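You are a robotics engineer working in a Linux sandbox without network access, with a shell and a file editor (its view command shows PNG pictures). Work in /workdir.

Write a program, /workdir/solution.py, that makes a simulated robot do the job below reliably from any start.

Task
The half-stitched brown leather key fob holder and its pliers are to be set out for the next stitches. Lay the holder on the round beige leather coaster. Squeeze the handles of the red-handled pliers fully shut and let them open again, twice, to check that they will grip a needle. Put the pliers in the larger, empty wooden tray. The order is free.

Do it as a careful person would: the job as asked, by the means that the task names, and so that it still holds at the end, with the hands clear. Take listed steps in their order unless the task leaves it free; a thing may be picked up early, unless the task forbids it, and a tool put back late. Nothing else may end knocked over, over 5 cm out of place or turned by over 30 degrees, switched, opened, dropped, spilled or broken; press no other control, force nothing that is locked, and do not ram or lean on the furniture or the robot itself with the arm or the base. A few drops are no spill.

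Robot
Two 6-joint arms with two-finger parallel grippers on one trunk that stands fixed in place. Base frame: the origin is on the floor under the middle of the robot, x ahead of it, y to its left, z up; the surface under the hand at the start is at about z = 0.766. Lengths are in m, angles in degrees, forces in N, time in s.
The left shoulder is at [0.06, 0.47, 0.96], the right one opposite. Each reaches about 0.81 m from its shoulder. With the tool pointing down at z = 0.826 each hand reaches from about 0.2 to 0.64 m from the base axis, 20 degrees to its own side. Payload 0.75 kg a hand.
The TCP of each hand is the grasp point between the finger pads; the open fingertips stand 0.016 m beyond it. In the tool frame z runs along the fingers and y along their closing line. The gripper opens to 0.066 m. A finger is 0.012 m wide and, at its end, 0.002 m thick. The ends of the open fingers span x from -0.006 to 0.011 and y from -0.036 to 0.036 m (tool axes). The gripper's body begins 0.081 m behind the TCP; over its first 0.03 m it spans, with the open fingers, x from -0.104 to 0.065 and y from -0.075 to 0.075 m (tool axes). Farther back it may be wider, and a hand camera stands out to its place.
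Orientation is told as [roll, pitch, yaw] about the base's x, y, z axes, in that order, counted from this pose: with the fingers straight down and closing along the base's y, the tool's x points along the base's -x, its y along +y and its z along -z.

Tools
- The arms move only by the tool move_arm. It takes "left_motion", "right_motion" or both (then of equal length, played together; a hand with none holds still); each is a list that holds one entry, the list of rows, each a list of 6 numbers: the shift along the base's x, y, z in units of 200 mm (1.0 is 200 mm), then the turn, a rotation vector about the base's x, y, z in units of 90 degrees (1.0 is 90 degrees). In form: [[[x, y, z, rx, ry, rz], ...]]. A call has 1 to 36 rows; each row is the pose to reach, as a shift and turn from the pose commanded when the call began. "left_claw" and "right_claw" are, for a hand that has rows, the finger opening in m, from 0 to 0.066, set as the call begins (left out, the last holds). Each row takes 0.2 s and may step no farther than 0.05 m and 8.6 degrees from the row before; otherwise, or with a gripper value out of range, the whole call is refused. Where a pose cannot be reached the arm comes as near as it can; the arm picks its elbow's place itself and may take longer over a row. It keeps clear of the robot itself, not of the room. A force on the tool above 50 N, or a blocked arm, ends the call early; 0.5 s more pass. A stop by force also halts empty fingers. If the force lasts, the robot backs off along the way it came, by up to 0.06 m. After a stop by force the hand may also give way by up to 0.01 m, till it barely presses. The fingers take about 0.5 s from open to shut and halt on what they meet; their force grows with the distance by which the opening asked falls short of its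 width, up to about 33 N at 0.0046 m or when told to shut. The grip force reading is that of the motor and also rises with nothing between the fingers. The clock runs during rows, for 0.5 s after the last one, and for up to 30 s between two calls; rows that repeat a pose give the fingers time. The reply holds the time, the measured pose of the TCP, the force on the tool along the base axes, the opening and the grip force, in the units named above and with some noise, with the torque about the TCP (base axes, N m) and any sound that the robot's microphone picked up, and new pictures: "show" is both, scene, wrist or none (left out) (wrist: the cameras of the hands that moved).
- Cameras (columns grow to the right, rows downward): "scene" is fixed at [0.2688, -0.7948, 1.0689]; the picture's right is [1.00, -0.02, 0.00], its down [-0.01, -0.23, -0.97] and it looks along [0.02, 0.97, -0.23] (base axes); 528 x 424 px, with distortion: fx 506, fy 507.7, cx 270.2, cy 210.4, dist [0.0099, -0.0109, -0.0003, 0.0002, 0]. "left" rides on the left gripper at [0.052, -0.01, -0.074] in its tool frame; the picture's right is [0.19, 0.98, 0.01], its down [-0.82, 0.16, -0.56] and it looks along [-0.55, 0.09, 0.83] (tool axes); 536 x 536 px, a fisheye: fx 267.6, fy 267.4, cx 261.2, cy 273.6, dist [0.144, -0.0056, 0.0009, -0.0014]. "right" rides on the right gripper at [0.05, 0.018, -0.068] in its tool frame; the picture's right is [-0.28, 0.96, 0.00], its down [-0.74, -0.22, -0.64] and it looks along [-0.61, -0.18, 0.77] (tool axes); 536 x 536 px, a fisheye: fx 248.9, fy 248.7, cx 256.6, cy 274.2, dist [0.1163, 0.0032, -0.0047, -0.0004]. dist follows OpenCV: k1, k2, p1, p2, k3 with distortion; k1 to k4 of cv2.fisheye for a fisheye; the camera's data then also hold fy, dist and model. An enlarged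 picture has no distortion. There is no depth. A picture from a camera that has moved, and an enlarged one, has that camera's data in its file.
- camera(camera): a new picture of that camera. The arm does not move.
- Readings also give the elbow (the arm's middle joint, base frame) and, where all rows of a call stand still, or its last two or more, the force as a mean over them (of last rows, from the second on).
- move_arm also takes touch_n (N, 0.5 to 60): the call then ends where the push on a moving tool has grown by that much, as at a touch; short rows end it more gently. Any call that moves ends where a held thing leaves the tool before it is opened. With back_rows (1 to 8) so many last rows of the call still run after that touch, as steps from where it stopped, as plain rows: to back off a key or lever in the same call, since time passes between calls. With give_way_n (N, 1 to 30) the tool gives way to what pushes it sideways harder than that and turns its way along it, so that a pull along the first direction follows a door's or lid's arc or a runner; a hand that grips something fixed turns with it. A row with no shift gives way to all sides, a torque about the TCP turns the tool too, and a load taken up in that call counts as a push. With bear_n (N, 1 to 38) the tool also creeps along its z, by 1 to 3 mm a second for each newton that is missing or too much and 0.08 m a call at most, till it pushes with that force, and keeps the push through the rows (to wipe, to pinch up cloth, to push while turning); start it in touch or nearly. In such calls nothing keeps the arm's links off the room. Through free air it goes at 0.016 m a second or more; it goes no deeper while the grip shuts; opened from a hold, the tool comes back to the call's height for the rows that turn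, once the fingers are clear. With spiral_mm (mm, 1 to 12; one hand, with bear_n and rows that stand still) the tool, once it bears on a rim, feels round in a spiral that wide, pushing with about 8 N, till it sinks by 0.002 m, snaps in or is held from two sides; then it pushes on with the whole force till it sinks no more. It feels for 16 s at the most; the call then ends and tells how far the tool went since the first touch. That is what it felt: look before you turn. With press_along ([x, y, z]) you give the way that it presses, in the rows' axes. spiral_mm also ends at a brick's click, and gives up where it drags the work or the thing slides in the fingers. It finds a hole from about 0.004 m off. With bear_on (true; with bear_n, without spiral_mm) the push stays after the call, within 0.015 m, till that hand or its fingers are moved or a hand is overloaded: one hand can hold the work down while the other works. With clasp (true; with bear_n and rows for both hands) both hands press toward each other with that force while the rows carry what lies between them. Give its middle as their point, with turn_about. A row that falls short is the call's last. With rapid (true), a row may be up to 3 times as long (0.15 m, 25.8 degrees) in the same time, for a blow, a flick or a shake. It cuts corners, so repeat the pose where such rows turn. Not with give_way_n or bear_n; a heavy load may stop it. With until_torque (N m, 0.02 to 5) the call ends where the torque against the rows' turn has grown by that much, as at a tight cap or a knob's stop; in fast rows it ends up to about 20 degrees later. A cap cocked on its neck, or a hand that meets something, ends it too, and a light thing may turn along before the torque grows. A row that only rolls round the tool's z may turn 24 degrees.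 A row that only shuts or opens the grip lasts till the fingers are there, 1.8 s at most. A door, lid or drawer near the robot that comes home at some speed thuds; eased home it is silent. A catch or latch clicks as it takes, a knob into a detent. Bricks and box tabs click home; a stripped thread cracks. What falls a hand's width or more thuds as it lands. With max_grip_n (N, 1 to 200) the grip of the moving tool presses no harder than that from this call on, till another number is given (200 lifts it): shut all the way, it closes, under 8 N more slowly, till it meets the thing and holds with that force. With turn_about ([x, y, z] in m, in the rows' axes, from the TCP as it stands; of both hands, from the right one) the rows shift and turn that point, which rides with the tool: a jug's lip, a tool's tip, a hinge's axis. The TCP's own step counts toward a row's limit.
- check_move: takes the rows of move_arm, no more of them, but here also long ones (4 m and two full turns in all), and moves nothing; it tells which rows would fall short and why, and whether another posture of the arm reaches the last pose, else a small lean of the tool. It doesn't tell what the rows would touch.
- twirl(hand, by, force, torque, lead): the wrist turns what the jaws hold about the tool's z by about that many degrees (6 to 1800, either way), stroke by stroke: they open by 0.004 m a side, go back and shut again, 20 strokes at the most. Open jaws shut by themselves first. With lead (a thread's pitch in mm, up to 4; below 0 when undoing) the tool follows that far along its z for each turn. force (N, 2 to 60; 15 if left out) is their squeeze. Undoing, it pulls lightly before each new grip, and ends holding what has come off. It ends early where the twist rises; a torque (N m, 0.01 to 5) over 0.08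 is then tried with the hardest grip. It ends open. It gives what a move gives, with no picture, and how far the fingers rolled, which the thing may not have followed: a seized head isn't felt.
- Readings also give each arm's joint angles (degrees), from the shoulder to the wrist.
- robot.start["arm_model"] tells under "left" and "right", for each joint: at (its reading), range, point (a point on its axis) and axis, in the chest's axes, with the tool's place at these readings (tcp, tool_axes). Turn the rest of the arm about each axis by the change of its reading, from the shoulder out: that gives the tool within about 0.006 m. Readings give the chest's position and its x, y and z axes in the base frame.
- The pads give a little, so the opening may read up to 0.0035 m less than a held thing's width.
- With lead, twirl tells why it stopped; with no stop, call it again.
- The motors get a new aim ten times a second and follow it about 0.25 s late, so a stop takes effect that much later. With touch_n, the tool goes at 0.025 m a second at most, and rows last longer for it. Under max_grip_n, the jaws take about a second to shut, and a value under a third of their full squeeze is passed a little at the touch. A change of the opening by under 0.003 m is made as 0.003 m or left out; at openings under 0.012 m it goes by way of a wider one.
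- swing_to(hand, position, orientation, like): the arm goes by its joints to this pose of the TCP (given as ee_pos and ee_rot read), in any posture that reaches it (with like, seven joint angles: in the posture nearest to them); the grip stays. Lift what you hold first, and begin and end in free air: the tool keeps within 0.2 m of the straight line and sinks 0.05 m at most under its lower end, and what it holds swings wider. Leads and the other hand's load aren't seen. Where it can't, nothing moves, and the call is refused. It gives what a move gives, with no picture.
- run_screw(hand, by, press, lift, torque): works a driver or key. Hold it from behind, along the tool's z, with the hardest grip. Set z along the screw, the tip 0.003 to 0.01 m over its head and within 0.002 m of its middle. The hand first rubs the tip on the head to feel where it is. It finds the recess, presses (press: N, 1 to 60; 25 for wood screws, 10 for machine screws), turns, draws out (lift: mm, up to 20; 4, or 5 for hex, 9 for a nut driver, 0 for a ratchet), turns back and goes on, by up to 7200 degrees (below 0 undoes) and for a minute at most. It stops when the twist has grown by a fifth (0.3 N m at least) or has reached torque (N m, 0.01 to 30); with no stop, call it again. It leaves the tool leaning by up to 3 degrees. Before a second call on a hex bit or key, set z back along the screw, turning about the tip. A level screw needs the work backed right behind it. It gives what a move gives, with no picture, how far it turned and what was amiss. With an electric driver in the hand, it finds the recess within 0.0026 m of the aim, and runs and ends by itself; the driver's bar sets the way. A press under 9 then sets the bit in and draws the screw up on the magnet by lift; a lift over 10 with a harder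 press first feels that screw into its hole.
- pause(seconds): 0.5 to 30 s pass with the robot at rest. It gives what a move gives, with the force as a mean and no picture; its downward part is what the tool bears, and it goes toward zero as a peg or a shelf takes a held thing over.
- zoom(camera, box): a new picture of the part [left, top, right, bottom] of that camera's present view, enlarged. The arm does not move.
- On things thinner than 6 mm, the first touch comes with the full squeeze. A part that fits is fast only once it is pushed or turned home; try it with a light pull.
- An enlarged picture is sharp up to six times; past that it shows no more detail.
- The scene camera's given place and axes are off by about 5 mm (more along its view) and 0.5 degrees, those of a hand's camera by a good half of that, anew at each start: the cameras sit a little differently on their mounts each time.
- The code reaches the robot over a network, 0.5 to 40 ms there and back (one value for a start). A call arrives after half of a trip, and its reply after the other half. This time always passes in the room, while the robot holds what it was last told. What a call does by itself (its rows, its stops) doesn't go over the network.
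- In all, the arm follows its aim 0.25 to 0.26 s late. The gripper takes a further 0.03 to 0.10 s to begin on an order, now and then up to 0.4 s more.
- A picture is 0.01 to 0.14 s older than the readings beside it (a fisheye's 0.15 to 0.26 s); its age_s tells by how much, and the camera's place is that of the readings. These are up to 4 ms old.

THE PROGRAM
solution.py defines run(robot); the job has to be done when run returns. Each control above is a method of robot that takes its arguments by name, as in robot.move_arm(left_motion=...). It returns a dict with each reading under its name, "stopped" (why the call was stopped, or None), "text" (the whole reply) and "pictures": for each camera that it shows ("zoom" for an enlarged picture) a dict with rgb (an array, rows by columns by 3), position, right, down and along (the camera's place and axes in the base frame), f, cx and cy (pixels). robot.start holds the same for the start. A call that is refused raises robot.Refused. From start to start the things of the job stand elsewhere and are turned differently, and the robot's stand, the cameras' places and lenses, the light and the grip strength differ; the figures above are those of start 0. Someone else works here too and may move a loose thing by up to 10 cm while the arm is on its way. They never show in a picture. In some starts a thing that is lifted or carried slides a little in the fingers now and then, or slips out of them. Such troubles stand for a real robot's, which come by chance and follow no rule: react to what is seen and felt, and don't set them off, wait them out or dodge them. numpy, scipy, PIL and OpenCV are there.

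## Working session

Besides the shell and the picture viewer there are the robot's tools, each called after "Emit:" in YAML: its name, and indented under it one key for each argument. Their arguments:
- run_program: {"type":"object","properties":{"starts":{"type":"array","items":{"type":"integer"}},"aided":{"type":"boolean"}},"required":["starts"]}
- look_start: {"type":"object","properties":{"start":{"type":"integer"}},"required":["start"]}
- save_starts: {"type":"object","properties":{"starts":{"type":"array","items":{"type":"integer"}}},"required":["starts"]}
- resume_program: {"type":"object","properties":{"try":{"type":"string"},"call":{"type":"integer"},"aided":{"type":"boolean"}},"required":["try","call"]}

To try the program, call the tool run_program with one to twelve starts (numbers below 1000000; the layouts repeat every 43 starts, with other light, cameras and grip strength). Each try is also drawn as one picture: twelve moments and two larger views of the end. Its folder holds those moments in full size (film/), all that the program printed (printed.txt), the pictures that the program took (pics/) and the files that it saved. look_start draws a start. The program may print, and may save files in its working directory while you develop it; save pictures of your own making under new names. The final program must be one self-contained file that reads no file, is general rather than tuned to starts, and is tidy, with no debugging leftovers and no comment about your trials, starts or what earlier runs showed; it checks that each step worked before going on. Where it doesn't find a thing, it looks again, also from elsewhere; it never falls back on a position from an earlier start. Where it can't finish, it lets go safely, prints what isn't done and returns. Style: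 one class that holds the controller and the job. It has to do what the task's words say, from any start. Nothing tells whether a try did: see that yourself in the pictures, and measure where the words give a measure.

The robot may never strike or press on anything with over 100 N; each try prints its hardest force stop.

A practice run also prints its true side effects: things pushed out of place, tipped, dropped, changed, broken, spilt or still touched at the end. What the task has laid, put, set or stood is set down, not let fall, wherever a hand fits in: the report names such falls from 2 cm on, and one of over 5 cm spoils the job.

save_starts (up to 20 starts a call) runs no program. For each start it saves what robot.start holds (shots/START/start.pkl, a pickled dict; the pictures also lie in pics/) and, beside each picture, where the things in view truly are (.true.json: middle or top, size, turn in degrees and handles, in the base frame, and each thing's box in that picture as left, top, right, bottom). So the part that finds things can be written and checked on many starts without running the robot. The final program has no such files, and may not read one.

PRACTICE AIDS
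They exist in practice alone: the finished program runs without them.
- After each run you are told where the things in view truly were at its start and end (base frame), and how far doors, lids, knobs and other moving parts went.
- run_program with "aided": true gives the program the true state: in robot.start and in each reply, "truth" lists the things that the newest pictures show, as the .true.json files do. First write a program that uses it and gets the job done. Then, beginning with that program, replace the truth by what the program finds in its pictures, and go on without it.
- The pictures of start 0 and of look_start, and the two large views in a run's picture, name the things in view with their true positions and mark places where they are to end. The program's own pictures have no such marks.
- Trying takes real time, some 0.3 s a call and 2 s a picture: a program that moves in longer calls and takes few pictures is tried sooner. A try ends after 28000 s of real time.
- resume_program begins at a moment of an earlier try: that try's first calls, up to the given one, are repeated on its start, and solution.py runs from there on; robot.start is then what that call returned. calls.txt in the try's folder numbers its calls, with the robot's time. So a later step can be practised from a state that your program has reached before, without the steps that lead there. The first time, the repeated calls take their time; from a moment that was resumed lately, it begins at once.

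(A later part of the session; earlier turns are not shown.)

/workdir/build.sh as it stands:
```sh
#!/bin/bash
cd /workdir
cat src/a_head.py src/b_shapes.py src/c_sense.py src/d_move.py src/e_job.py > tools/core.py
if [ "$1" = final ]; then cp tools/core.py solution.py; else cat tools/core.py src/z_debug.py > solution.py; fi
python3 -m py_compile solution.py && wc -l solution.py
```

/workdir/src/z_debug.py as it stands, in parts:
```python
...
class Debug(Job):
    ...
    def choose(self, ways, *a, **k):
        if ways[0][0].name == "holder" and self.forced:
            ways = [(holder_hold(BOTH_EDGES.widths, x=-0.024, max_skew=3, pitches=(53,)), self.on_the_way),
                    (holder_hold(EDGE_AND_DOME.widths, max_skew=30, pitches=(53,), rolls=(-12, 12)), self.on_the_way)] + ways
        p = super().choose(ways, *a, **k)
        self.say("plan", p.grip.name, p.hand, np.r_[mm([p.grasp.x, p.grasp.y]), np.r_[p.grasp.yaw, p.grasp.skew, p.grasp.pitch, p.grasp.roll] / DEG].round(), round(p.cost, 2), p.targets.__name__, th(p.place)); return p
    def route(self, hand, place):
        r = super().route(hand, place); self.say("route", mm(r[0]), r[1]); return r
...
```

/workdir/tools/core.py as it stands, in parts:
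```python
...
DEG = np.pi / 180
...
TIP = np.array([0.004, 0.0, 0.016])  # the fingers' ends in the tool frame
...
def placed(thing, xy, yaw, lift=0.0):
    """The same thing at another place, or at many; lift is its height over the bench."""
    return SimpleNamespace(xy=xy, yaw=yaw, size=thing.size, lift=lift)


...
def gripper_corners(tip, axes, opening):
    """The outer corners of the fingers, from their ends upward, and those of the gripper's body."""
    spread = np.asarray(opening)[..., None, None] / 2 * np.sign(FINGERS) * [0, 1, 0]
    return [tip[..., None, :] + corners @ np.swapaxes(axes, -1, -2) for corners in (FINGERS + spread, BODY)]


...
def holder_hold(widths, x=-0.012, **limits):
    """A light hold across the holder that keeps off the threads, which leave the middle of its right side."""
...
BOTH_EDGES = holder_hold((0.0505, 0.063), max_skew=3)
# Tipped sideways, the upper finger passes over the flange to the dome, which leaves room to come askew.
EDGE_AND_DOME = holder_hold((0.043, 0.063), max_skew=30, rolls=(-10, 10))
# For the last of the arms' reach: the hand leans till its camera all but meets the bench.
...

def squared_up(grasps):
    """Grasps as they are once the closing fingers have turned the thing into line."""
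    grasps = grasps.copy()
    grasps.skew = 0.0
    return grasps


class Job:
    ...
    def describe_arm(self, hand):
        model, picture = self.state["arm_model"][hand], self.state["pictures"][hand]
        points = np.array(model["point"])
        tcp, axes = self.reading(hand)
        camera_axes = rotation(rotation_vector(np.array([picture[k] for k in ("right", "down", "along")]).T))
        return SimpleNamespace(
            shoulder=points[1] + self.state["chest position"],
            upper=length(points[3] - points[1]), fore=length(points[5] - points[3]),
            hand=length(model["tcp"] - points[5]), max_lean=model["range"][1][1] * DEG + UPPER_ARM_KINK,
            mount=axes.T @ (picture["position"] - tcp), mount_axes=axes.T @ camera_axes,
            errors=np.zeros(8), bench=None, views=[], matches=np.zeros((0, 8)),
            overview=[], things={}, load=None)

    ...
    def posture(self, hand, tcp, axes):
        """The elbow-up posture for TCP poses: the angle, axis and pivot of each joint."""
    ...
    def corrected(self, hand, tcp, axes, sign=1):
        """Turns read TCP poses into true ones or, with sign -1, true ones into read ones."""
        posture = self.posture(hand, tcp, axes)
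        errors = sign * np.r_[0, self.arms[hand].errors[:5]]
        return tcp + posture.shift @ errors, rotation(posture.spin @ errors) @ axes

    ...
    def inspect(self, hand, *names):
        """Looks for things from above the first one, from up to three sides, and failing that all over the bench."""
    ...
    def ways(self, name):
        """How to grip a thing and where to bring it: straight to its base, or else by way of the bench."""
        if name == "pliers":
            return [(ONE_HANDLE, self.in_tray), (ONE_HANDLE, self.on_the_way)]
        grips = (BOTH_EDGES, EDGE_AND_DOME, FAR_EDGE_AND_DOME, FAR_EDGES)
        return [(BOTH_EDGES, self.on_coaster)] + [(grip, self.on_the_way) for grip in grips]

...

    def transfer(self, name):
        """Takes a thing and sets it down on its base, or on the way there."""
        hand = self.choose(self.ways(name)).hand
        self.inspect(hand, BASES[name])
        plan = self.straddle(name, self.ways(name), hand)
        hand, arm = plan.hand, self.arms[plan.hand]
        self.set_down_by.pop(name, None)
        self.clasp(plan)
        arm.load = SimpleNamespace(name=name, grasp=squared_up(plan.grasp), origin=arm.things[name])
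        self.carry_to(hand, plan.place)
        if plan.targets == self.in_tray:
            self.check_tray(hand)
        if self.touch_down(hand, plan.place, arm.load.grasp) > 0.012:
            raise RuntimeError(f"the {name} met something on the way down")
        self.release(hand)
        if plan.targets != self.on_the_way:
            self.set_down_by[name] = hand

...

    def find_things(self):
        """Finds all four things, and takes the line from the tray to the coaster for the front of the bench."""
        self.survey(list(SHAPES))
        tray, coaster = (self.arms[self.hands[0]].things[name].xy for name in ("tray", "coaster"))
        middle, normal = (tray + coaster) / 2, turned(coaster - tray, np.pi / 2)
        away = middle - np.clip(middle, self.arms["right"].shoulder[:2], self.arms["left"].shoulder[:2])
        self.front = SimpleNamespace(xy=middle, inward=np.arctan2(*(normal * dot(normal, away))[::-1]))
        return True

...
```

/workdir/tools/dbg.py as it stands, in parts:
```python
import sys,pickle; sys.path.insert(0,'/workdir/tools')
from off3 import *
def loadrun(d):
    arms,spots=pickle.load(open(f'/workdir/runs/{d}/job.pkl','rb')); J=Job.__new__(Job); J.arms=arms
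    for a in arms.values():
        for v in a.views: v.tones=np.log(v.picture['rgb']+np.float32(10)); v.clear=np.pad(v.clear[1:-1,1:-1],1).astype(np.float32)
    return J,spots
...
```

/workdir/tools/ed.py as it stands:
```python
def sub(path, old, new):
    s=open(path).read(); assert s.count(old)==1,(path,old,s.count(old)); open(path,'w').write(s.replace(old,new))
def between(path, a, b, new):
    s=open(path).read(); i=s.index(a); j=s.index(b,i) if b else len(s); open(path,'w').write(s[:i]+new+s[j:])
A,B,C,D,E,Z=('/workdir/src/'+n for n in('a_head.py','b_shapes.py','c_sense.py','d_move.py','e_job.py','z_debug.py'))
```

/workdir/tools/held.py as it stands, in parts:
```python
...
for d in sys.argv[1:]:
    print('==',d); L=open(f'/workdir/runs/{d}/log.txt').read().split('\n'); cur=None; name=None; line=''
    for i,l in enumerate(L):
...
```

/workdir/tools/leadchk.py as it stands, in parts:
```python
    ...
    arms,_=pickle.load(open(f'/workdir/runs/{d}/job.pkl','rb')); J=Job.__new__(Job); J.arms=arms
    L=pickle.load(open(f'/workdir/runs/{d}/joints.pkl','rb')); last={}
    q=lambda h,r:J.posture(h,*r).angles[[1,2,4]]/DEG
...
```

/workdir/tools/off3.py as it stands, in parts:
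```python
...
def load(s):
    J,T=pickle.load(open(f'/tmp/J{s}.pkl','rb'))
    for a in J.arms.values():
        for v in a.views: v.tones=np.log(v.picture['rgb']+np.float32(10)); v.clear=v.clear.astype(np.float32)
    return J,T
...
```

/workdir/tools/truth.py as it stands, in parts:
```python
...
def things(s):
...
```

```bash
cd /workdir && for s in 74 65 76 70 57; do echo == $s; sed -n '/plan holder/,$p' runs/032_start$s/log.txt | awk '/on_coaster/{exit} {print}' | grep "plan\|touch\|grip\|TRUE\|MISS\|TROUBLE\|STOP\|see " | sed 's/needle \[[^]]*\] y[-0-9.]* t[0-9]* //; s/joint.*//' | uniq | cut -c1-150; done
```

```text
== 74
[82 t172] plan holder left [ -3.   4.   0. -24.  53. -12.] 37.72 on_the_way xy [478.4  20.4] yaw -22.5 size 1.086 lift 0.0
[87 t183] plan holder left [ -3.   4.   0. -24.  53. -12.] 37.73 on_the_way xy [458.4  20.4] yaw -22.5 size 1.086 lift 0.0
[89 t190] plan holder left [ -3.   4.   0. -24.  53. -12.] 37.25 on_the_way xy [458.1  21.9] yaw -23.3 size 1.127 lift 0.0
[99 t205] touch -0.1
[100 t207] grip left 0.0 -> 55.0 9.6 tip [650.2  60.8  14.1]
[100 t207]   TRUE shut leathe [661.  60. 866.] y-153.0 t0 
[102 t209]   TRUE held leathe [661.  61. 875.] y-153.0 t1 
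[103 t210]   TRUE held leathe [661.  61. 882.] y-153.0 t1 
[104 t214]   TRUE held leathe [467.  18. 889.] y171.0 t1 
[105 t215]   TRUE held leathe [465.  19. 876.] y171.0 t0 
[106 t216]   TRUE held leathe [467.  19. 873.] y171.0 t1 
[107 t218]   TRUE held leathe [470.  19. 865.] y171.0 t0 
[108 t219]   TRUE held leathe [470.  19. 865.] y171.0 t0 
[108 t219] touch 2.1
[109 t221] grip left 66.0 -> 65.9 0.1 tip [458.9  27.4  12.9]
[112 t227] see holder left 1 xy [470.7  21.7] yaw -8.4 size 1.107 lift 0.0 score 0.65/0.65 seen 0.99 [0.36, 0.0, 0.0]
== 65
[96 t199] plan holder left [ -6.   4.   0.  -9.  53. -12.] 23.59 on_the_way xy [545.5  53.5] yaw -18.6 size 1.070 lift 0.0
[101 t210] plan holder left [ -6.   4.   0.  -9.  53. -12.] 23.6 on_the_way xy [545.5  53.5] yaw -18.6 size 1.070 lift 0.0
[103 t217] plan holder left [ -6.   4.   0.  -9.  53. -12.] 23.15 on_the_way xy [588.   77.5] yaw -39.1 size 1.110 lift 0.0
[111 t230] touch 0.3
[112 t232] grip left 0.0 -> 52.9 10.1 tip [658.9 133.6  10.8]
[112 t232]   TRUE shut leathe [655. 120. 857.] y-144.0 t1 
[114 t234]   TRUE held leathe [657. 117. 880.] y-145.0 t0 
[115 t239]   TRUE held leathe [575.  67. 875.] y145.0 t4 
[116 t241]   TRUE held leathe [576.  69. 862.] y145.0 t6 
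[117 t242]   TRUE held leathe [575.  66. 864.] y145.0 t6 
[118 t244]   TRUE held leathe [576.  65. 859.] y145.0 t6 
[119 t244]   TRUE held leathe [576.  65. 859.] y145.0 t5 
[119 t244] touch 4.7
[120 t246] grip left 66.0 -> 65.5 0.0 tip [586.   85.   15.7]
== 76
[88 t178] plan holder right [-19.   1.   0.  -3.  53.  -3.] 5.53 on_the_way xy [408.7  -3.9] yaw 95.9 size 0.980 lift 0.0
[91 t185] plan holder right [-19.   1.   0.  -3.  53.  -3.] 5.51 on_the_way xy [588.7 -23.9] yaw 55.9 size 0.980 lift 0.0
[93 t190] plan holder right [-19.   1.   0.  -3.  53.  -3.] 5.42 on_the_way xy [388.3  15.9] yaw 16.2 size 1.014 lift 0.0
[97 t197] see holder right 1 xy [591.4  37.5] yaw 36.2 size 1.059 lift 0.0 score 0.62/0.62 seen 1.00 [0.38, 0.31, 0.29]
[105 t208] touch -0.7
[106 t210] grip right 0.0 -> 58.5 10.5 tip [573.1  28.6   5.2]
[106 t210]   TRUE shut leathe [583.  39. 794.] y-147.0 t0 
[108 t212]   TRUE held leathe [582.  38. 802.] y-147.0 t1 
[109 t213]   TRUE held leathe [580.  35. 808.] y-146.0 t2 
[110 t218]   TRUE held leathe [379.  13. 813.] y-163.0 t1 
[111 t219]   TRUE held leathe [380.  19. 806.] y-163.0 t1 
[112 t221]   TRUE held leathe [380.  19. 794.] y-163.0 t0 
[113 t222]   TRUE held leathe [380.  21. 794.] y-163.0 t0 
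[113 t222] touch -1.0
[114 t224] grip right 66.0 -> 66.1 0.0 tip [368.3  14.4   4.7]
== 70
[84 t188] plan holder right [ -8.   4.   0.   0.  53. -12.] 20.26 on_the_way xy [415.4   2.9] yaw 118.8 size 0.966 lift 0.0
[87 t198] plan holder right [ -8.   4.   0.   0.  53. -12.] 20.26 on_the_way xy [415.4   2.9] yaw 118.8 size 0.966 lift 0.0
[89 t204] plan holder right [ -8.   4.   0.   0.  53. -12.] 20.46 on_the_way xy [420.7   4.7] yaw 118.9 size 1.001 lift 0.0
[101 t221] touch 7.0
[101 t221] TROUBLE the fingers were halted 7 mm too high at the holder
[103 t225] plan holder right [ -8.   4.   0.   0.  53. -12.] 20.53 on_the_way xy [421.8   5.8] yaw 98.9 size 1.024 lift 0.0
[106 t233] plan holder right [ -8.   4.   0.   0.  53. -12.] 20.53 on_the_way xy [421.8   5.8] yaw 98.9 size 1.024 lift 0.0
[109 t240] plan holder right [ -8.   4.   0.   0.  53. -12.] 20.36 on_the_way xy [420.8   5.6] yaw 100.7 size 0.959 lift 0.0
[121 t258] touch 3.2
[122 t261] grip right 0.0 -> 46.8 10.0 tip [554.9  62.6  13.4]
[122 t261]   TRUE shut leathe [576.  46. 765.] y-141.0 t0 
[124 t262]   TRUE held leathe [577.  45. 776.] y-141.0 t0 
[125 t264]   TRUE held leathe [576.  43. 778.] y-140.0 t1 
[126 t266]   TRUE held leathe [539.  12. 775.] y-123.0 t2 
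[127 t271]   TRUE held leathe [436. -15. 772.] y-79.0 t1 
[128 t272]   TRUE held leathe [438. -14. 775.] y-79.0 t1 
[129 t274]   TRUE held leathe [439.  -9. 765.] y-78.0 t1 
[130 t275]   TRUE held leathe [440.  -9. 765.] y-79.0 t0 
[130 t275] touch 4.6
[131 t277] grip right 66.0 -> 65.7 0.0 tip [419.8  -0.   14.1]
[134 t283] see holder right 1 xy [423.3   3.1] yaw 103.4 size 1.001 lift 0.0 score 0.85/0.85 seen 1.00 [0.68, 0.36, 0.22]
== 57
[81 t172] plan holder left [ -5.   4.   0. -15.  53. -12.] 26.8 on_the_way xy [452.2 -28.4] yaw -20.5 size 0.974 lift 0.0
[86 t183] plan holder left [ -5.   4.   0. -15.  53. -12.] 26.79 on_the_way xy [452.2 -28.4] yaw -20.5 size 0.974 lift 0.0
[88 t190] plan holder left [ -5.   4.   0. -15.  53. -12.] 26.84 on_the_way xy [453.7 -27.1] yaw -20.3 size 0.993 lift 0.0
[96 t202] touch 0.3
[97 t205] grip left 0.0 -> 48.5 10.1 tip [588.5  70.4  12. ]
[97 t205]   TRUE shut leathe [594.  72. 768.] y-143.0 t0 
[99 t206]   TRUE held leathe [596.  70. 787.] y-144.0 t1 
[100 t210]   TRUE held leathe [455. -23. 785.] y172.0 t2 
[101 t211]   TRUE held leathe [454. -23. 777.] y172.0 t0 
[102 t212]   TRUE held leathe [455. -26. 779.] y172.0 t1 
[103 t214]   TRUE held leathe [457. -28. 768.] y172.0 t1 
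[104 t216]   TRUE held leathe [457. -28. 769.] y172.0 t1 
[104 t216] touch 2.0
[105 t217] grip left 66.0 -> 65.9 0.1 tip [451.1 -25.9  13.9]
```

```bash
cd /workdir && cat > /tmp/cam.py <<'EOF'
import sys,pickle,re; sys.path.insert(0,'/workdir/tools')
from dbg import *
import json
for s in (74,65,76,70,57):
    d=f'032_start{s}'; J,S=loadrun(d); JJ=pickle.load(open(f'runs/{d}/joints.pkl','rb'))
    L=open(f'runs/{d}/log.txt').read(); L=L[L.index('plan holder'):]; L=L[:L.index('on_coaster')]
    for n,t in re.findall(r'\[(\d+) t\d+\] touch (\S+)',L):
        j=[j for j in JJ if j['n']<=int(n)][-1]; h=j['hand']; a=J.arms[h]
        tcp,ax=J.corrected(h,*j['after'][0]); tip=tcp+ax@TIP
        f,b=gripper_corners(tip,ax,0.066)
        pic=a.views[0].picture; given=a.views[0].axes.T@(pic['position']-a.views[0].tcp)
        print(s,h,n,'touch',t,'finger',round((f[:,2].min()-a.bench)*1000,1),'body',round((b[:,2].min()-a.bench)*1000,1),'cam',round(((tcp+ax@a.mount)[2]-a.bench)*1000,1),'mount',(a.mount*1000).round(1),(given*1000).round(1))
EOF
OMP_NUM_THREADS=1 python3 /tmp/cam.py; grep -n "^\[\(9[4-9]\|10[01]\|11[4-9]\|12[01]\) " runs/032_start70/log.txt | grep move | cut -c1-170
```

```text
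74 left 99 touch -0.1 finger -0.5 body 11.5 cam 31.1 mount [ 44.8 -12.2 -69.9] [ 48.3 -12.4 -73. ]
74 left 108 touch 2.1 finger 1.7 body 12.6 cam 33.1 mount [ 44.8 -12.2 -69.9] [ 48.3 -12.4 -73. ]
65 left 111 touch 0.3 finger -0.9 body 10.5 cam 29.2 mount [ 49.7 -12.6 -75.3] [ 50.7 -14.3 -72.2]
65 left 119 touch 4.7 finger 2.4 body 14.1 cam 34.3 mount [ 49.7 -12.6 -75.3] [ 50.7 -14.3 -72.2]
76 right 105 touch -0.7 finger -0.1 body 11.8 cam 20.3 mount [ 49.6  18.7 -71.1] [ 50.5  18.5 -71.1]
76 right 113 touch -1.0 finger -0.6 body 11.2 cam 19.8 mount [ 49.6  18.7 -71.1] [ 50.5  18.5 -71.1]
70 right 101 touch 7.0 finger 6.8 body 17.4 cam 26.5 mount [ 49.7  21.1 -69.7] [ 48.1  18.9 -68.6]
70 right 121 touch 3.2 finger 3.2 body 14.7 cam 23.7 mount [ 49.7  21.1 -69.7] [ 48.1  18.9 -68.6]
70 right 130 touch 4.6 finger 4.6 body 15.6 cam 24.6 mount [ 49.7  21.1 -69.7] [ 48.1  18.9 -68.6]
57 left 96 touch 0.3 finger -0.2 body 12.5 cam 30.2 mount [ 51.3 -16.7 -74.3] [ 54.  -18.1 -71.6]
57 left 104 touch 2.0 finger 1.0 body 12.3 cam 31.0 mount [ 51.3 -16.7 -74.3] [ 54.  -18.1 -71.6]
123:[94 t213]   move right [552.7  63.9  23.9] err [ 2.   2.6 10.3] [ 1.1 -0.7  0.1] F [-0.2, -1.1, 5.2] open 65.9 str 567.1
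124:[95 t214]   move right [552.7  63.9  23.9] err [ 1.  -2.  -1.8] [-0.5 -0.  -0.3] F [-11.2, -16.9, 9.9] open 65.9 str 567.6
125:[96 t215]   move right [552.7  63.9  23.9] err [-1.3  1.3 -2.8] [0.1 0.5 0.6] F [-2.6, -2.2, -3.4] open 65.9 str 567.7
126:[97 t216]   move right [552.7  63.9  23.9] err [ 0.5  0.1 -0.6] [0.3 0.  0. ] F [12.3, 17.2, -14.4] open 65.9 str 567.4
127:[98 t218]   move right [552.7  63.9   6.9] err [-1.  -0.1  4.6] [ 0.3 -0.5  0. ] F [-2.1, -3.1, 10.0] open 65.7 str 567.0
128:[100 t220]   move right [552.7  63.9   6.9] err [ 5.2  0.7 11. ] [ 1.  -0.7 -0.4] F [-9.6, -13.5, 9.7] open 65.9 str 569.8
150:[114 t249]   move right [552.5  63.8  23.9] err [1.9 1.4 1.4] [ 0.3 -0.3 -0.1] F [-11.7, -16.7, 9.8] open 65.9 str 569.5
151:[115 t250]   move right [552.5  63.8  23.9] err [1.3 2.4 6.4] [ 0.7 -0.3  0.1] F [11.3, 16.2, -12.2] open 65.9 str 568.6
152:[116 t251]   move right [552.5  63.8  23.9] err [-1.5 -2.5 -4.8] [-0.5  0.3 -0. ] F [-4.4, -7.7, 5.8] open 65.9 str 566.9
153:[117 t252]   move right [552.5  63.8  23.9] err [-0.6  0.2 -1.6] [-0.   0.   0.4] F [-8.8, -13.7, 5.7] open 65.9 str 567.7
154:[118 t254]   move right [552.5  63.8   6.9] err [ 3.5 -0.1  7.6] [ 1.  -0.5 -0.1] F [-10.2, -15.3, 10.5] open 65.9 str 569.2
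155:[120 t257]   move right [552.5  63.8   6.9] err [ 2.5 -0.1  7.2] [ 0.7 -0.3 -0.1] F [-0.3, -2.1, 4.4] open 65.9 str 569.2
```

```bash
cd /workdir && cat > /tmp/cam.py <<'EOF'
import sys,pickle,re; sys.path.insert(0,'/workdir/tools')
from dbg import *
d='032_start70'; J,S=loadrun(d); JJ=pickle.load(open(f'runs/{d}/joints.pkl','rb'))
print('max lean',J.arms['right'].max_lean/DEG)
for j in JJ:
    if j['n'] in (97,98,100,117,118,120,129):
        h=j['hand']; p=J.posture(h,*j['after'][0]); w=J.posture(h,j['want'][0][-1],j['want'][1][-1])
        print(j['n'],'is',p.angles[[1,2,4]]/DEG,'want',w.angles[[1,2,4]]/DEG,'lead',j['after'][1][[1,2,4]]/DEG)
EOF
OMP_NUM_THREADS=1 python3 /tmp/cam.py
```

```text
max lean 81.3
97 is [75.43 41.08 20.25] want [75.32 41.12 20.44] lead [-2.49 -0.21  0.29]
98 is [76.67 41.26 19.71] want [77.53 40.08 19.83] lead [ 1.93  0.43 -0.14]
100 is [76.92 39.75 19.93] want [77.53 40.08 19.83] lead [1.59 0.07 0.25]
117 is [75.57 40.88 21.09] want [75.5  40.72 21.36] lead [ 0.82 -0.13  0.15]
118 is [77.02 40.1  20.28] want [77.72 39.67 20.76] lead [ 1.69  0.06 -0.31]
120 is [76.99 40.06 20.5 ] want [77.72 39.67 20.76] lead [0.85 0.18 0.19]
129 is [60.39 76.21 40.76] want [60.93 76.57 39.92] lead [ 1.57 -0.25  0.22]
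```

```bash
cd /workdir && cp /tmp/z_debug_plain.py src/z_debug.py && python3 - <<'EOF'
import sys; sys.path.insert(0,'tools')
from ed import *
def anywhere(old,new):
    P=[p for p in (A,B,C,D,E) if old in open(p).read()]; assert len(P)==1,(old,P); sub(P[0],old,new)
between(B,'EDGE_AND_DOME = holder_hold','\n\ndef squared_up','''EDGE_AND_DOME = holder_hold((0.043, 0.063), max_skew=24, rolls=(-10, 10))
# For the last of the arms' reach, the hand leans till its body all but meets the bench.
FAR_EDGES = holder_hold(BOTH_EDGES.widths, x=-0.024, max_skew=3, pitches=range(45, 54, 2))
FAR_EDGE_AND_DOME = holder_hold(EDGE_AND_DOME.widths, max_skew=30, pitches=range(45, 54, 2), rolls=(-12, -10, 10, 12))
''')
anywhere('EDGE_AND_DOME, FAR_EDGE_AND_DOME, FAR_EDGES)','EDGE_AND_DOME, FAR_EDGES, FAR_EDGE_AND_DOME)')
anywhere('''    def transfer(self, name):
        """Takes a thing and sets it down on its base, or on the way there."""
        hand = self.choose(self.ways(name)).hand
''','''    def hand_for(self, name):
        """The hand that is to take a thing; before it counts as out of reach, each hand has a look of its own."""
        with suppress(LookupError):
            return self.choose(self.ways(name)).hand
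        for hand in self.hands:
            self.inspect(hand, name)
        return self.choose(self.ways(name)).hand

    def transfer(self, name):
        """Takes a thing and sets it down on its base, or on the way there."""
        hand = self.hand_for(name)
''')
sub(Z,'''    def route(self, hand, place):''','''    def find_things(self):
        super().find_things()
        t = self.arms["right"].things["holder"]; t = placed(t, t.xy + [0.035, 0], t.yaw); t.witness = "right"
        for a in self.arms.values(): a.things["holder"] = t
        return True
    def route(self, hand, place):''')
EOF
./build.sh; OMP_NUM_THREADS=1 python3 tools/envelope.py | awk '{print}' | cut -c1-130
```

```text
1357 solution.py
0 b0.766 s1.00 l r0.664 off  68 m  -20   48  -20   66 | r r0.768 off -14 m  -22  -17    0   -5
1 b0.855 s1.13 l r0.711 off  55 m  -24   29   -9   55 | r r0.955 off -12 m -200 -200 -200 -200
2 b0.783 s1.01 r r0.810 off  -6 m  -58  -56  -33  -43 | l r0.684 off  72 m  -45   26  -45   45
3 b0.754 s0.97 r r0.716 off  -6 m   27   30   48   39 | l r0.674 off  79 m  -54   12  -66   30
4 b0.745 s0.97 r r0.666 off  -9 m   73   76   91   84 | l r0.748 off  74 m -122  -55 -129  -38
5 b0.849 s1.11 l r0.673 off  65 m  -11   53   -2   80 | r r0.900 off  -7 m -143 -141 -109 -120
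6 b0.842 s1.09 r r0.718 off -11 m   39   42   73   63 | l r0.698 off  73 m  -58   14  -55   41
7 b0.746 s0.97 r r0.665 off  -8 m   76   78 -200   85 | l r0.640 off  84 m  -28   33  -57   51
8 b0.844 s1.10 l r0.683 off  69 m  -34   36  -28   63 | r r0.802 off  -9 m  -45  -43  -11  -22
9 b0.749 s0.97 r r0.653 off -11 m   88   91  107  100 | l r0.711 off  76 m  -86  -20  -95   -2
10 b0.866 s1.11 r r0.687 off   3 m   67   70  102   92 | l r0.826 off  79 m -200 -130 -200 -102
11 b0.755 s0.97 r r0.584 off -10 m  159  163  180  172 | l r0.752 off  79 m -132  -66 -143  -48
12 b0.846 s1.10 r r0.663 off  -6 m   94   95  128  116 | l r0.748 off  78 m -123  -48 -122  -20
13 b0.740 s0.97 r r0.691 off  -5 m   47   48  -37   55 | l r0.717 off  79 m -102  -38 -116  -20
14 b0.757 s0.99 l r0.664 off  77 m  -40   27  -48   45 | r r0.760 off  -6 m  -16  -14    5   -4
15 b0.856 s1.11 l r0.686 off  69 m  -38   31  -32   59 | r r0.790 off  -9 m  -34  -32    0  -10
16 b0.747 s0.96 l r0.625 off  78 m   -5   60  -17   78 | r r0.718 off -10 m   22   25   41   34
17 b0.759 s0.99 r r0.639 off  -6 m  105  108  127  119 | l r0.718 off  81 m -101  -36 -116  -17
18 b0.789 s1.01 r r0.653 off  -7 m  101  103 -200  116 | l r0.731 off  78 m -105  -34 -111  -15
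19 b0.772 s1.01 l r0.682 off  74 m  -48   21  -52   39 | r r0.776 off  -6 m  -27  -26 -200  -13
20 b0.757 s1.00 l r0.626 off  69 m   14   81   13   98 | r r0.821 off -11 m  -80  -73 -200  -64
21 b0.742 s0.97 r r0.709 off  -8 m   30   33   47   40 | l r0.636 off  80 m  -20   44  -36   62
22 b0.844 s1.10 l r0.690 off  70 m  -43   27  -38   54 | r r0.839 off  -5 m  -81  -80  -47  -59
23 b0.729 s0.96 r r0.661 off  -8 m   71   74   87   78 | l r0.697 off  79 m  -84  -22 -102   -5
24 b0.773 s1.00 r r0.689 off -10 m   59   62   83   75 | l r0.726 off  73 m  -92  -23  -95   -4
25 b0.764 s0.99 l r0.543 off  42 m  163  199  174  199
26 b0.861 s1.11 l r0.635 off  67 m   20   87   28  115 | r r0.792 off -15 m  -38  -33   -5  -11
27 b0.754 s0.99 r r0.730 off  -7 m   13   16   34   26 | l r0.665 off  77 m  -42   24  -52   42
28 b0.758 s0.97 r r0.483 off  32 m  199  199  199  199
29 b0.756 s0.99 r r0.604 off  -9 m  140  143  161  152 | l r0.743 off  79 m -123  -57 -135  -39
30 b0.781 s1.01 r r0.798 off  -6 m  -47  -45 -200  -32 | l r0.677 off  73 m  -40   30  -41   49
31 b0.852 s1.11 r r0.798 off  -6 m  -41  -40   -6  -19 | l r0.725 off  71 m  -80   -9  -75   18
32 b0.828 s1.09 r r0.723 off  -2 m   36   38   66   55 | l r0.738 off  78 m -110  -35 -111  -11
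33 b0.782 s1.01 r r0.728 off  -8 m   23   26   48   39 | l r0.679 off  76 m  -48   22  -52   41
34 b0.820 s1.08 r r0.799 off -15 m  -41  -36  -14  -20 | l r0.657 off  65 m    6   72    9   94
35 b0.857 s1.13 l r0.654 off  58 m   26   83   40  109 | r r0.871 off -17 m -118 -112  -85  -90
36 b0.819 s1.08 l r0.675 off  69 m  -23   46  -22   68 | r r0.825 off  -8 m  -66  -64 -200  -48
37 b0.732 s0.96 r r0.720 off  -4 m   14   16   29   22 | l r0.681 off  80 m  -69   -6  -87   11
38 b0.832 s1.09 l r0.672 off  66 m  -12   54   -6   79 | r r0.854 off  -9 m -127 -100 -200  -74
39 b0.742 s0.96 r r0.633 off -11 m  105  109  122  115 | l r0.741 off  75 m -117  -52 -126  -34
```

Emit:
run_program:
  starts: [117,160]
  aided: true

```text
start 117: the program ran to its end; ended at 298 s after 152 calls; force stops 0; side effects: none; picture: runs/033_start117/film.png
truly, at the start (base frame, m): leather key fob holder middle [0.657, 0.059, 0.865], turned -144.0 degrees; leather coaster blank middle [0.426, 0.272, 0.854], turned -127.0 degrees; pliers handle middle [0.459, -0.014, 0.858], turned to 11.0 degrees (shut 11.0, open 0.0); needle-nose pliers middle [0.463, -0.041, 0.857], turned -12.0 degrees; finished work tray middle [0.43, -0.38, 0.865], turned -68.0 degrees; thread burner button middle [0.632, -0.185, 0.871], slid to -0.0 (shut 0.0, open 0.002); thread burner middle [0.631, -0.171, 0.861], turned -86.0 degrees; waxed thread middle [0.612, -0.011, 0.854]; opened needle packet middle [0.594, 0.295, 0.853], its own corners [[0.552, 0.325, 0.852], [0.567, 0.25, 0.852], [0.636, 0.264, 0.852], [0.621, 0.339, 0.852]], 100% lying open; bone folder middle [0.641, 0.215, 0.856], turned -21.0 degrees; clamp screw middle [0.6, 0.377, 0.943], turned to 0.0 degrees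 (shut 0.0, open 720.0)
truly, at the end (base frame, m): leather key fob holder middle [0.425, 0.271, 0.869], turned 164.0 degrees; leather coaster blank middle [0.427, 0.271, 0.854], turned -127.0 degrees; pliers handle middle [0.444, -0.368, 0.864], turned to 11.0 degrees (shut 11.0, open 0.0); needle-nose pliers middle [0.425, -0.388, 0.863], turned -62.0 degrees; finished work tray middle [0.439, -0.377, 0.865], turned -68.0 degrees; lid middle [0.471, 0.521, 0.983], turned -120.0 degrees; black dye bottle middle [0.471, 0.521, 0.92], turned -120.0 degrees; car key fob unlock button middle [0.411, 0.283, 0.873], slid to -0.0 (shut 0.0, open 0.001); car key fob lock button middle [0.407, 0.269, 0.873], slid to -0.0 (shut 0.0, open 0.001); car key fob middle [0.428, 0.27, 0.866], turned 163.0 degrees; pen pot middle [0.431, -0.661, 0.909], turned 134.0 degrees; thread tail middle [0.415, 0.216, 0.858]; clamp jaw middle [0.595, 0.46, 0.944], slid to 0.0 (shut 0.0, open 0.009); clamp screw middle [0.6, 0.377, 0.943], turned to 0.0 degrees (shut 0.0, open 720.0); spare harness needle middle [0.515, 0.199, 0.853], turned -120.0 degrees; opened needle packet middle [0.594, 0.295, 0.853], its own corners [[0.552, 0.325, 0.852], [0.567, 0.25, 0.852], [0.636, 0.264, 0.852], [0.621, 0.339, 0.852]], 100% lying open
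truly, parts that move: pliers handle turns from 11 (shut) to 0 (open) degrees: 11 at the start, -0 to 11 on the way, 11 at the end; thread burner button slides from 0 (shut) to 2 (open) mm: -0 at the start, -0 to -0 on the way, -0 at the end; clamp screw turns from 0 (shut) to 720 (open) degrees: 0 at the start, 0 to 0 on the way, 0 at the end; clamp jaw slides from 0 (shut) to 9 (open) mm: 0 at the start, 0 to 0 on the way, 0 at the end; car key fob unlock button slides from 0 (shut) to 1 (open) mm: -0 at the start, -0 to -0 on the way, -0 at the end; car key fob lock button slides from 0 (shut) to 1 (open) mm: -0 at the start, -0 to -0 on the way, -0 at the end
calls 152 cpu 71

start 160: the program ran to its end; ended at 291 s after 147 calls; force stops 0; side effects: none; picture: runs/033_start160/film.png
truly, at the start (base frame, m): leather key fob holder middle [0.657, 0.059, 0.865], turned -144.0 degrees; leather coaster blank middle [0.426, 0.272, 0.854], turned -127.0 degrees; pliers handle middle [0.459, -0.014, 0.858], turned to 11.0 degrees (shut 11.0, open 0.0); needle-nose pliers middle [0.463, -0.041, 0.857], turned -12.0 degrees; finished work tray middle [0.43, -0.38, 0.865], turned -68.0 degrees; opened needle packet middle [0.594, 0.295, 0.853], its own corners [[0.552, 0.325, 0.852], [0.567, 0.25, 0.852], [0.636, 0.264, 0.852], [0.621, 0.339, 0.852]], 100% lying open; thread burner button middle [0.632, -0.185, 0.871], slid to -0.0 (shut 0.0, open 0.002); thread burner middle [0.631, -0.171, 0.861], turned -86.0 degrees; clamp screw middle [0.6, 0.377, 0.943], turned to 0.0 degrees (shut 0.0, open 720.0); bone folder middle [0.641, 0.215, 0.856], turned -21.0 degrees; waxed thread middle [0.613, -0.01, 0.854]; lid middle [0.471, 0.521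, 0.983], turned -120.0 degrees; harness needle middle [0.671, -0.044, 0.853], turned 161.0 degrees; black dye bottle middle [0.471, 0.521, 0.92], turned -120.0 degrees; clamp jaw middle [0.595, 0.46, 0.944], slid to 0.0 (shut 0.0, open 0.009); waxed thread middle [0.701, 0.082, 0.855]
truly, at the end (base frame, m): leather key fob holder middle [0.422, 0.272, 0.869], turned 161.0 degrees; leather coaster blank middle [0.427, 0.272, 0.854], turned -127.0 degrees; pliers handle middle [0.438, -0.366, 0.864], turned to 11.0 degrees (shut 11.0, open 0.0); needle-nose pliers middle [0.418, -0.385, 0.863], turned -65.0 degrees; finished work tray middle [0.432, -0.379, 0.865], turned -68.0 degrees; lid middle [0.471, 0.521, 0.983], turned -120.0 degrees; car key fob unlock button middle [0.41, 0.284, 0.873], slid to -0.0 (shut 0.0, open 0.001); black dye bottle middle [0.471, 0.521, 0.92], turned -120.0 degrees; car key fob lock button middle [0.405, 0.27, 0.873], slid to -0.0 (shut 0.0, open 0.001); car key fob middle [0.426, 0.271, 0.866], turned 160.0 degrees; thread tail middle [0.412, 0.216, 0.856]; pen pot middle [0.431, -0.661, 0.909], turned 134.0 degrees; clamp jaw middle [0.595, 0.46, 0.944], slid to 0.0 (shut 0.0, open 0.009); clamp screw middle [0.6, 0.377, 0.943], turned to 0.0 degrees (shut 0.0, open 720.0); spare harness needle middle [0.515, 0.199, 0.853], turned -120.0 degrees; opened needle packet middle [0.594, 0.295, 0.853], its own corners [[0.552, 0.325, 0.852], [0.567, 0.25, 0.852], [0.636, 0.264, 0.852], [0.621, 0.339, 0.852]], 100% lying open
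truly, parts that move: pliers handle turns from 11 (shut) to 0 (open) degrees: 11 at the start, -0 to 11 on the way, 11 at the end; thread burner button slides from 0 (shut) to 2 (open) mm: -0 at the start, -0 to -0 on the way, -0 at the end; clamp screw turns from 0 (shut) to 720 (open) degrees: 0 at the start, 0 to 0 on the way, 0 at the end; clamp jaw slides from 0 (shut) to 9 (open) mm: 0 at the start, 0 to 0 on the way, 0 at the end; car key fob lock button slides from 0 (shut) to 1 (open) mm: -0 at the start, -0 to -0 on the way, -0 at the end; car key fob unlock button slides from 0 (shut) to 1 (open) mm: -0 at the start, -0 to -0 on the way, -0 at the end
calls 147 cpu 67
```

```bash
cd /workdir && for s in 117 160; do echo == $s; grep "holder\|touch" runs/033_start$s/log.txt | cut -c1-150 | head -24; done
```

```text
== 117
[29 t53] see holder right 6 xy [640.3  80.1] yaw 37.5 size 1.109 lift 0.0 score 0.65/0.65 seen 1.00 [0.33, 0.33, 0.0]
[29 t53] see holder left 6 xy [658.5  60.7] yaw 37.8 size 1.077 lift 0.0 score 0.64/0.64 seen 1.00 [0.35, 0.34, 0.0]
[50 t117] touch 0.3
[58 t132] touch 1.9
[75 t163] touch 0.6
[85 t176] plan holder left [ -2.   4.   0. -27.  49. -10.] 35.87 on_the_way xy [575.3  20.1] yaw -42.5 size 1.109 lift 0.0
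[90 t188] plan holder left [ -2.   4.   0. -27.  49. -10.] 35.86 on_the_way xy [575.3  20.1] yaw -42.5 size 1.109 lift 0.0
[92 t194]   not confirmed holder xy [666.2  80. ] yaw 38.1 size 0.586 lift 0.0 score 0.00/0.00 seen 1.00
[92 t194] see holder left 1 xy [658.   61.6] yaw 36.8 size 1.110 lift 0.0 score 0.73/0.76 seen 0.67 [0.55, 0.28, 0.28]
[92 t194] plan holder left [ -3.   4.   0. -24.  53. -10.] 32.9 on_the_way xy [458.   21.6] yaw -23.2 size 1.110 lift 0.0
[94 t200] same holder left 1 xy [658.4  61.9] yaw 36.5 size 1.134 lift 0.0 score 0.70/0.70 seen 1.00 []
[96 t202] same holder left 1 xy [658.9  62.2] yaw 36.2 size 1.149 lift 0.0 score 0.65/0.65 seen 1.00 []
[100 t208] touch -0.6
[107 t220] touch 0.5
[111 t228]   not confirmed holder xy [453.3  21.9] yaw -15.0 size 1.032 lift 0.0 score 0.13/0.13 seen 1.00
[111 t228] see holder left 1 xy [469.8  18.9] yaw -14.1 size 1.118 lift 0.0 score 0.71/0.71 seen 1.00 [0.35, 0.32, 0.29]
[112 t231] plan holder left [-11.  -0.   0.   0.  15.   0.] 0.12 on_coaster xy [425.2 273.6] yaw -14.1 size 1.118 lift 0.0
[115 t236] plan holder left [-11.  -0.   0.   0.  15.   0.] 0.12 on_coaster xy [425.1 274. ] yaw -14.1 size 1.118 lift 0.0
[118 t242] same holder left 1 xy [469.1  18.6] yaw -14.0 size 1.101 lift 0.0 score 0.77/0.77 seen 1.00 []
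[118 t242] plan holder left [-11.  -0.   0.   0.  15.   0.] 0.12 on_coaster xy [425.1 274. ] yaw -14.0 size 1.101 lift 0.0
[120 t245] same holder left 1 xy [469.6  19. ] yaw -13.9 size 1.113 lift 0.0 score 0.74/0.74 seen 1.00 []
[122 t247] same holder left 1 xy [469.8  18.9] yaw -13.9 size 1.120 lift 0.0 score 0.67/0.67 seen 1.00 []
[125 t252] touch 0.6
[132 t264] touch 1.2
== 160
[32 t58] see holder right 6 xy [640.6  79.9] yaw 37.8 size 1.107 lift 0.0 score 0.70/0.70 seen 1.00 [0.34, 0.27, 0.0]
[32 t58] see holder left 6 xy [658.1  62.1] yaw 37.5 size 1.086 lift 0.0 score 0.54/0.54 seen 1.00 [0.35, 0.34, 0.0]
[46 t110] touch -0.1
[54 t126] touch 2.8
[71 t157] touch 0.8
[81 t170] plan holder left [ -2.   4.   0. -27.  51. -10.] 36.16 on_the_way xy [475.6  19.9] yaw -22.2 size 1.107 lift 0.0
[86 t181] plan holder left [ -2.   4.   0. -27.  51. -10.] 36.16 on_the_way xy [475.6  19.9] yaw -22.2 size 1.107 lift 0.0
[88 t188]   not confirmed holder xy [681.   77.9] yaw 37.9 size 0.936 lift 0.0 score 0.26/0.26 seen 0.92
[88 t188] see holder left 1 xy [658.9  62.5] yaw 36.7 size 1.123 lift 0.0 score 0.54/0.78 seen 0.49 [0.3, 0.28, 0.27]
[88 t188] plan holder left [ -3.   4.   0. -24.  53. -10.] 33.11 on_the_way xy [458.9  22.5] yaw -23.3 size 1.123 lift 0.0
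[90 t193] same holder left 1 xy [660.1  63.3] yaw 36.5 size 1.146 lift 0.0 score 0.71/0.71 seen 1.00 []
[92 t196] same holder left 1 xy [659.7  63. ] yaw 36.2 size 1.150 lift 0.0 score 0.63/0.63 seen 1.00 []
[95 t201] touch 0.3
[102 t213] touch 1.1
[106 t221] same holder left 1 xy [468.1  21.3] yaw -16.7 size 1.128 lift 0.0 score 0.72/0.72 seen 1.00 []
[107 t223] plan holder left [-11.  -0.   0.   0.  15.   0.] 0.11 on_coaster xy [424.1 274.5] yaw -16.7 size 1.128 lift 0.0
[110 t229] plan holder left [-11.  -0.   0.   0.  15.   0.] 0.11 on_coaster xy [424.5 274.4] yaw -16.7 size 1.128 lift 0.0
[113 t235] same holder left 1 xy [466.6  21.2] yaw -16.7 size 1.100 lift 0.0 score 0.76/0.76 seen 1.00 []
[113 t235] plan holder left [-11.  -0.   0.   0.  15.   0.] 0.11 on_coaster xy [424.5 274.4] yaw -16.7 size 1.100 lift 0.0
[115 t238] same holder left 1 xy [467.3  21.3] yaw -16.7 size 1.110 lift 0.0 score 0.72/0.72 seen 1.00 []
[117 t240] same holder left 1 xy [467.3  21.3] yaw -16.9 size 1.117 lift 0.0 score 0.70/0.70 seen 1.00 []
[120 t245] touch 0.7
[127 t258] touch 0.1
[131 t264] same holder left 1 xy [422.1 274.9] yaw -19.2 size 1.114 lift 3.8 score 0.82/0.82 seen 1.00 []
```

```bash
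cd /workdir && sed -i 's/t.xy + \[0.035, 0\]/t.xy + [0.085, -0.02]/' src/z_debug.py && ./build.sh
```

```text
1357 solution.py
```

Emit:
run_program:
  starts: [203,108]
  aided: true

```text
start 203: the program ran to its end; ended at 311 s after 158 calls; force stops 0; side effects: none; picture: runs/034_start203/film.png
truly, at the start (base frame, m): leather key fob holder middle [0.657, 0.059, 0.865], turned -144.0 degrees; leather coaster blank middle [0.426, 0.272, 0.854], turned -127.0 degrees; pliers handle middle [0.459, -0.014, 0.858], turned to 11.0 degrees (shut 11.0, open 0.0); needle-nose pliers middle [0.463, -0.041, 0.857], turned -12.0 degrees; finished work tray middle [0.43, -0.38, 0.865], turned -68.0 degrees; spare harness needle middle [0.507, 0.125, 0.853], turned -73.0 degrees; opened needle packet middle [0.594, 0.295, 0.853], its own corners [[0.552, 0.326, 0.852], [0.567, 0.25, 0.852], [0.636, 0.264, 0.852], [0.621, 0.339, 0.852]], 100% lying open; car key fob unlock button middle [0.639, 0.056, 0.869], slid to -0.0 (shut 0.0, open 0.001); bone folder middle [0.641, 0.215, 0.856], turned -21.0 degrees; waxed thread middle [0.613, -0.01, 0.854]; clamp screw middle [0.6, 0.377, 0.943], turned to 0.0 degrees (shut 0.0, open 720.0); lid middle [0.47, 0.521, 0.983], turned -120.0 degrees; waxed thread middle [0.701, 0.082, 0.855]; black dye bottle middle [0.47, 0.521, 0.92], turned -120.0 degrees; clamp jaw middle [0.595, 0.46, 0.944], slid to 0.0 (shut 0.0, open 0.009); harness needle middle [0.671, -0.044, 0.853], turned 161.0 degrees
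truly, at the end (base frame, m): leather key fob holder middle [0.428, 0.272, 0.869], turned 168.0 degrees; leather coaster blank middle [0.427, 0.272, 0.854], turned -127.0 degrees; pliers handle middle [0.443, -0.368, 0.864], turned to 11.0 degrees (shut 11.0, open 0.0); needle-nose pliers middle [0.424, -0.388, 0.863], turned -62.0 degrees; finished work tray middle [0.435, -0.378, 0.865], turned -68.0 degrees; lid middle [0.47, 0.521, 0.983], turned -120.0 degrees; car key fob unlock button middle [0.414, 0.284, 0.873], slid to -0.0 (shut 0.0, open 0.001); black dye bottle middle [0.47, 0.521, 0.92], turned -120.0 degrees; car key fob lock button middle [0.411, 0.27, 0.873], slid to -0.0 (shut 0.0, open 0.001); car key fob middle [0.432, 0.273, 0.866], turned 168.0 degrees; pen pot middle [0.431, -0.66, 0.909], turned 134.0 degrees; thread tail middle [0.423, 0.216, 0.856]; clamp jaw middle [0.595, 0.46, 0.944], slid to 0.0 (shut 0.0, open 0.009); clamp screw middle [0.6, 0.377, 0.943], turned to 0.0 degrees (shut 0.0, open 720.0); spare harness needle middle [0.515, 0.199, 0.853], turned -120.0 degrees; opened needle packet middle [0.594, 0.295, 0.853], its own corners [[0.552, 0.326, 0.852], [0.567, 0.25, 0.852], [0.636, 0.264, 0.852], [0.621, 0.339, 0.852]], 100% lying open
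truly, parts that move: pliers handle turns from 11 (shut) to 0 (open) degrees: 11 at the start, -0 to 11 on the way, 11 at the end; car key fob unlock button slides from 0 (shut) to 1 (open) mm: -0 at the start, -0 to -0 on the way, -0 at the end; clamp screw turns from 0 (shut) to 720 (open) degrees: 0 at the start, 0 to 0 on the way, 0 at the end; clamp jaw slides from 0 (shut) to 9 (open) mm: 0 at the start, 0 to 0 on the way, 0 at the end; thread burner button slides from 0 (shut) to 2 (open) mm: -0 at the start, -0 to -0 on the way, -0 at the end; car key fob lock button slides from 0 (shut) to 1 (open) mm: -0 at the start, -0 to -0 on the way, -0 at the end
calls 158 cpu 69

start 108: the program ran to its end; ended at 323 s after 163 calls; force stops 0; side effects: none; picture: runs/034_start108/film.png
truly, at the start (base frame, m): leather key fob holder middle [0.655, 0.121, 0.857], turned -140.0 degrees; leather coaster blank middle [0.333, 0.268, 0.846], turned -70.0 degrees; pliers handle middle [0.38, 0.112, 0.85], turned to 11.0 degrees (shut 11.0, open 0.0); needle-nose pliers middle [0.381, 0.085, 0.849], turned -18.0 degrees; finished work tray middle [0.422, -0.298, 0.858], turned 129.0 degrees; spare harness needle middle [0.529, 0.186, 0.845], turned -103.0 degrees; opened needle packet middle [0.579, 0.349, 0.845], its own corners [[0.536, 0.377, 0.845], [0.555, 0.303, 0.845], [0.622, 0.321, 0.845], [0.603, 0.394, 0.845]], 100% lying open; clamp screw middle [0.58, 0.43, 0.934], turned to 0.0 degrees (shut 0.0, open 720.0); bone folder middle [0.63, 0.273, 0.848], turned -17.0 degrees; clamp jaw middle [0.57, 0.512, 0.935], slid to 0.0 (shut 0.0, open 0.008); leather offcut middle [0.656, 0.36, 0.846], turned -68.0 degrees; waxed thread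 middle [0.644, 0.0, 0.847]; waxed thread middle [0.728, 0.087, 0.849]; glue spatula middle [0.745, 0.317, 0.848], turned -61.0 degrees; thread burner button middle [0.658, -0.163, 0.863], slid to -0.0 (shut 0.0, open 0.002)
truly, at the end (base frame, m): leather key fob holder middle [0.331, 0.268, 0.861], turned -163.0 degrees; leather coaster blank middle [0.334, 0.268, 0.846], turned -70.0 degrees; pliers handle middle [0.433, -0.27, 0.856], turned to 11.0 degrees (shut 11.0, open 0.0); needle-nose pliers middle [0.43, -0.297, 0.856], turned -27.0 degrees; finished work tray middle [0.422, -0.298, 0.858], turned 129.0 degrees; lid middle [0.411, -0.542, 0.96], turned -118.0 degrees; car key fob unlock button middle [0.312, 0.27, 0.865], slid to -0.0 (shut 0.0, open 0.001); dark brown dye bottle middle [0.411, -0.542, 0.904], turned -118.0 degrees; car key fob lock button middle [0.316, 0.257, 0.865], slid to -0.0 (shut 0.0, open 0.001); car key fob middle [0.332, 0.27, 0.858], turned -162.0 degrees; thread tail middle [0.365, 0.224, 0.848]; lid middle [0.575, -0.449, 0.96], turned -72.0 degrees; clamp screw middle [0.58, 0.43, 0.934], turned to 0.0 degrees (shut 0.0, open 720.0); clamp jaw middle [0.57, 0.512, 0.935], slid to 0.0 (shut 0.0, open 0.008); saddle tan dye bottle middle [0.575, -0.449, 0.904], turned -72.0 degrees; opened needle packet middle [0.579, 0.349, 0.845], its own corners [[0.536, 0.377, 0.845], [0.555, 0.303, 0.845], [0.622, 0.321, 0.845], [0.603, 0.394, 0.845]], 100% lying open
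truly, parts that move: pliers handle turns from 11 (shut) to 0 (open) degrees: 11 at the start, -0 to 11 on the way, 11 at the end; clamp screw turns from 0 (shut) to 720 (open) degrees: 0 at the start, 0 to 0 on the way, 0 at the end; clamp jaw slides from 0 (shut) to 8 (open) mm: 0 at the start, 0 to 0 on the way, 0 at the end; thread burner button slides from 0 (shut) to 2 (open) mm: -0 at the start, -0 to -0 on the way, -0 at the end; car key fob lock button slides from 0 (shut) to 1 (open) mm: -0 at the start, -0 to -0 on the way, -0 at the end; car key fob unlock button slides from 0 (shut) to 1 (open) mm: -0 at the start, -0 to -0 on the way, -0 at the end
calls 163 cpu 70
```

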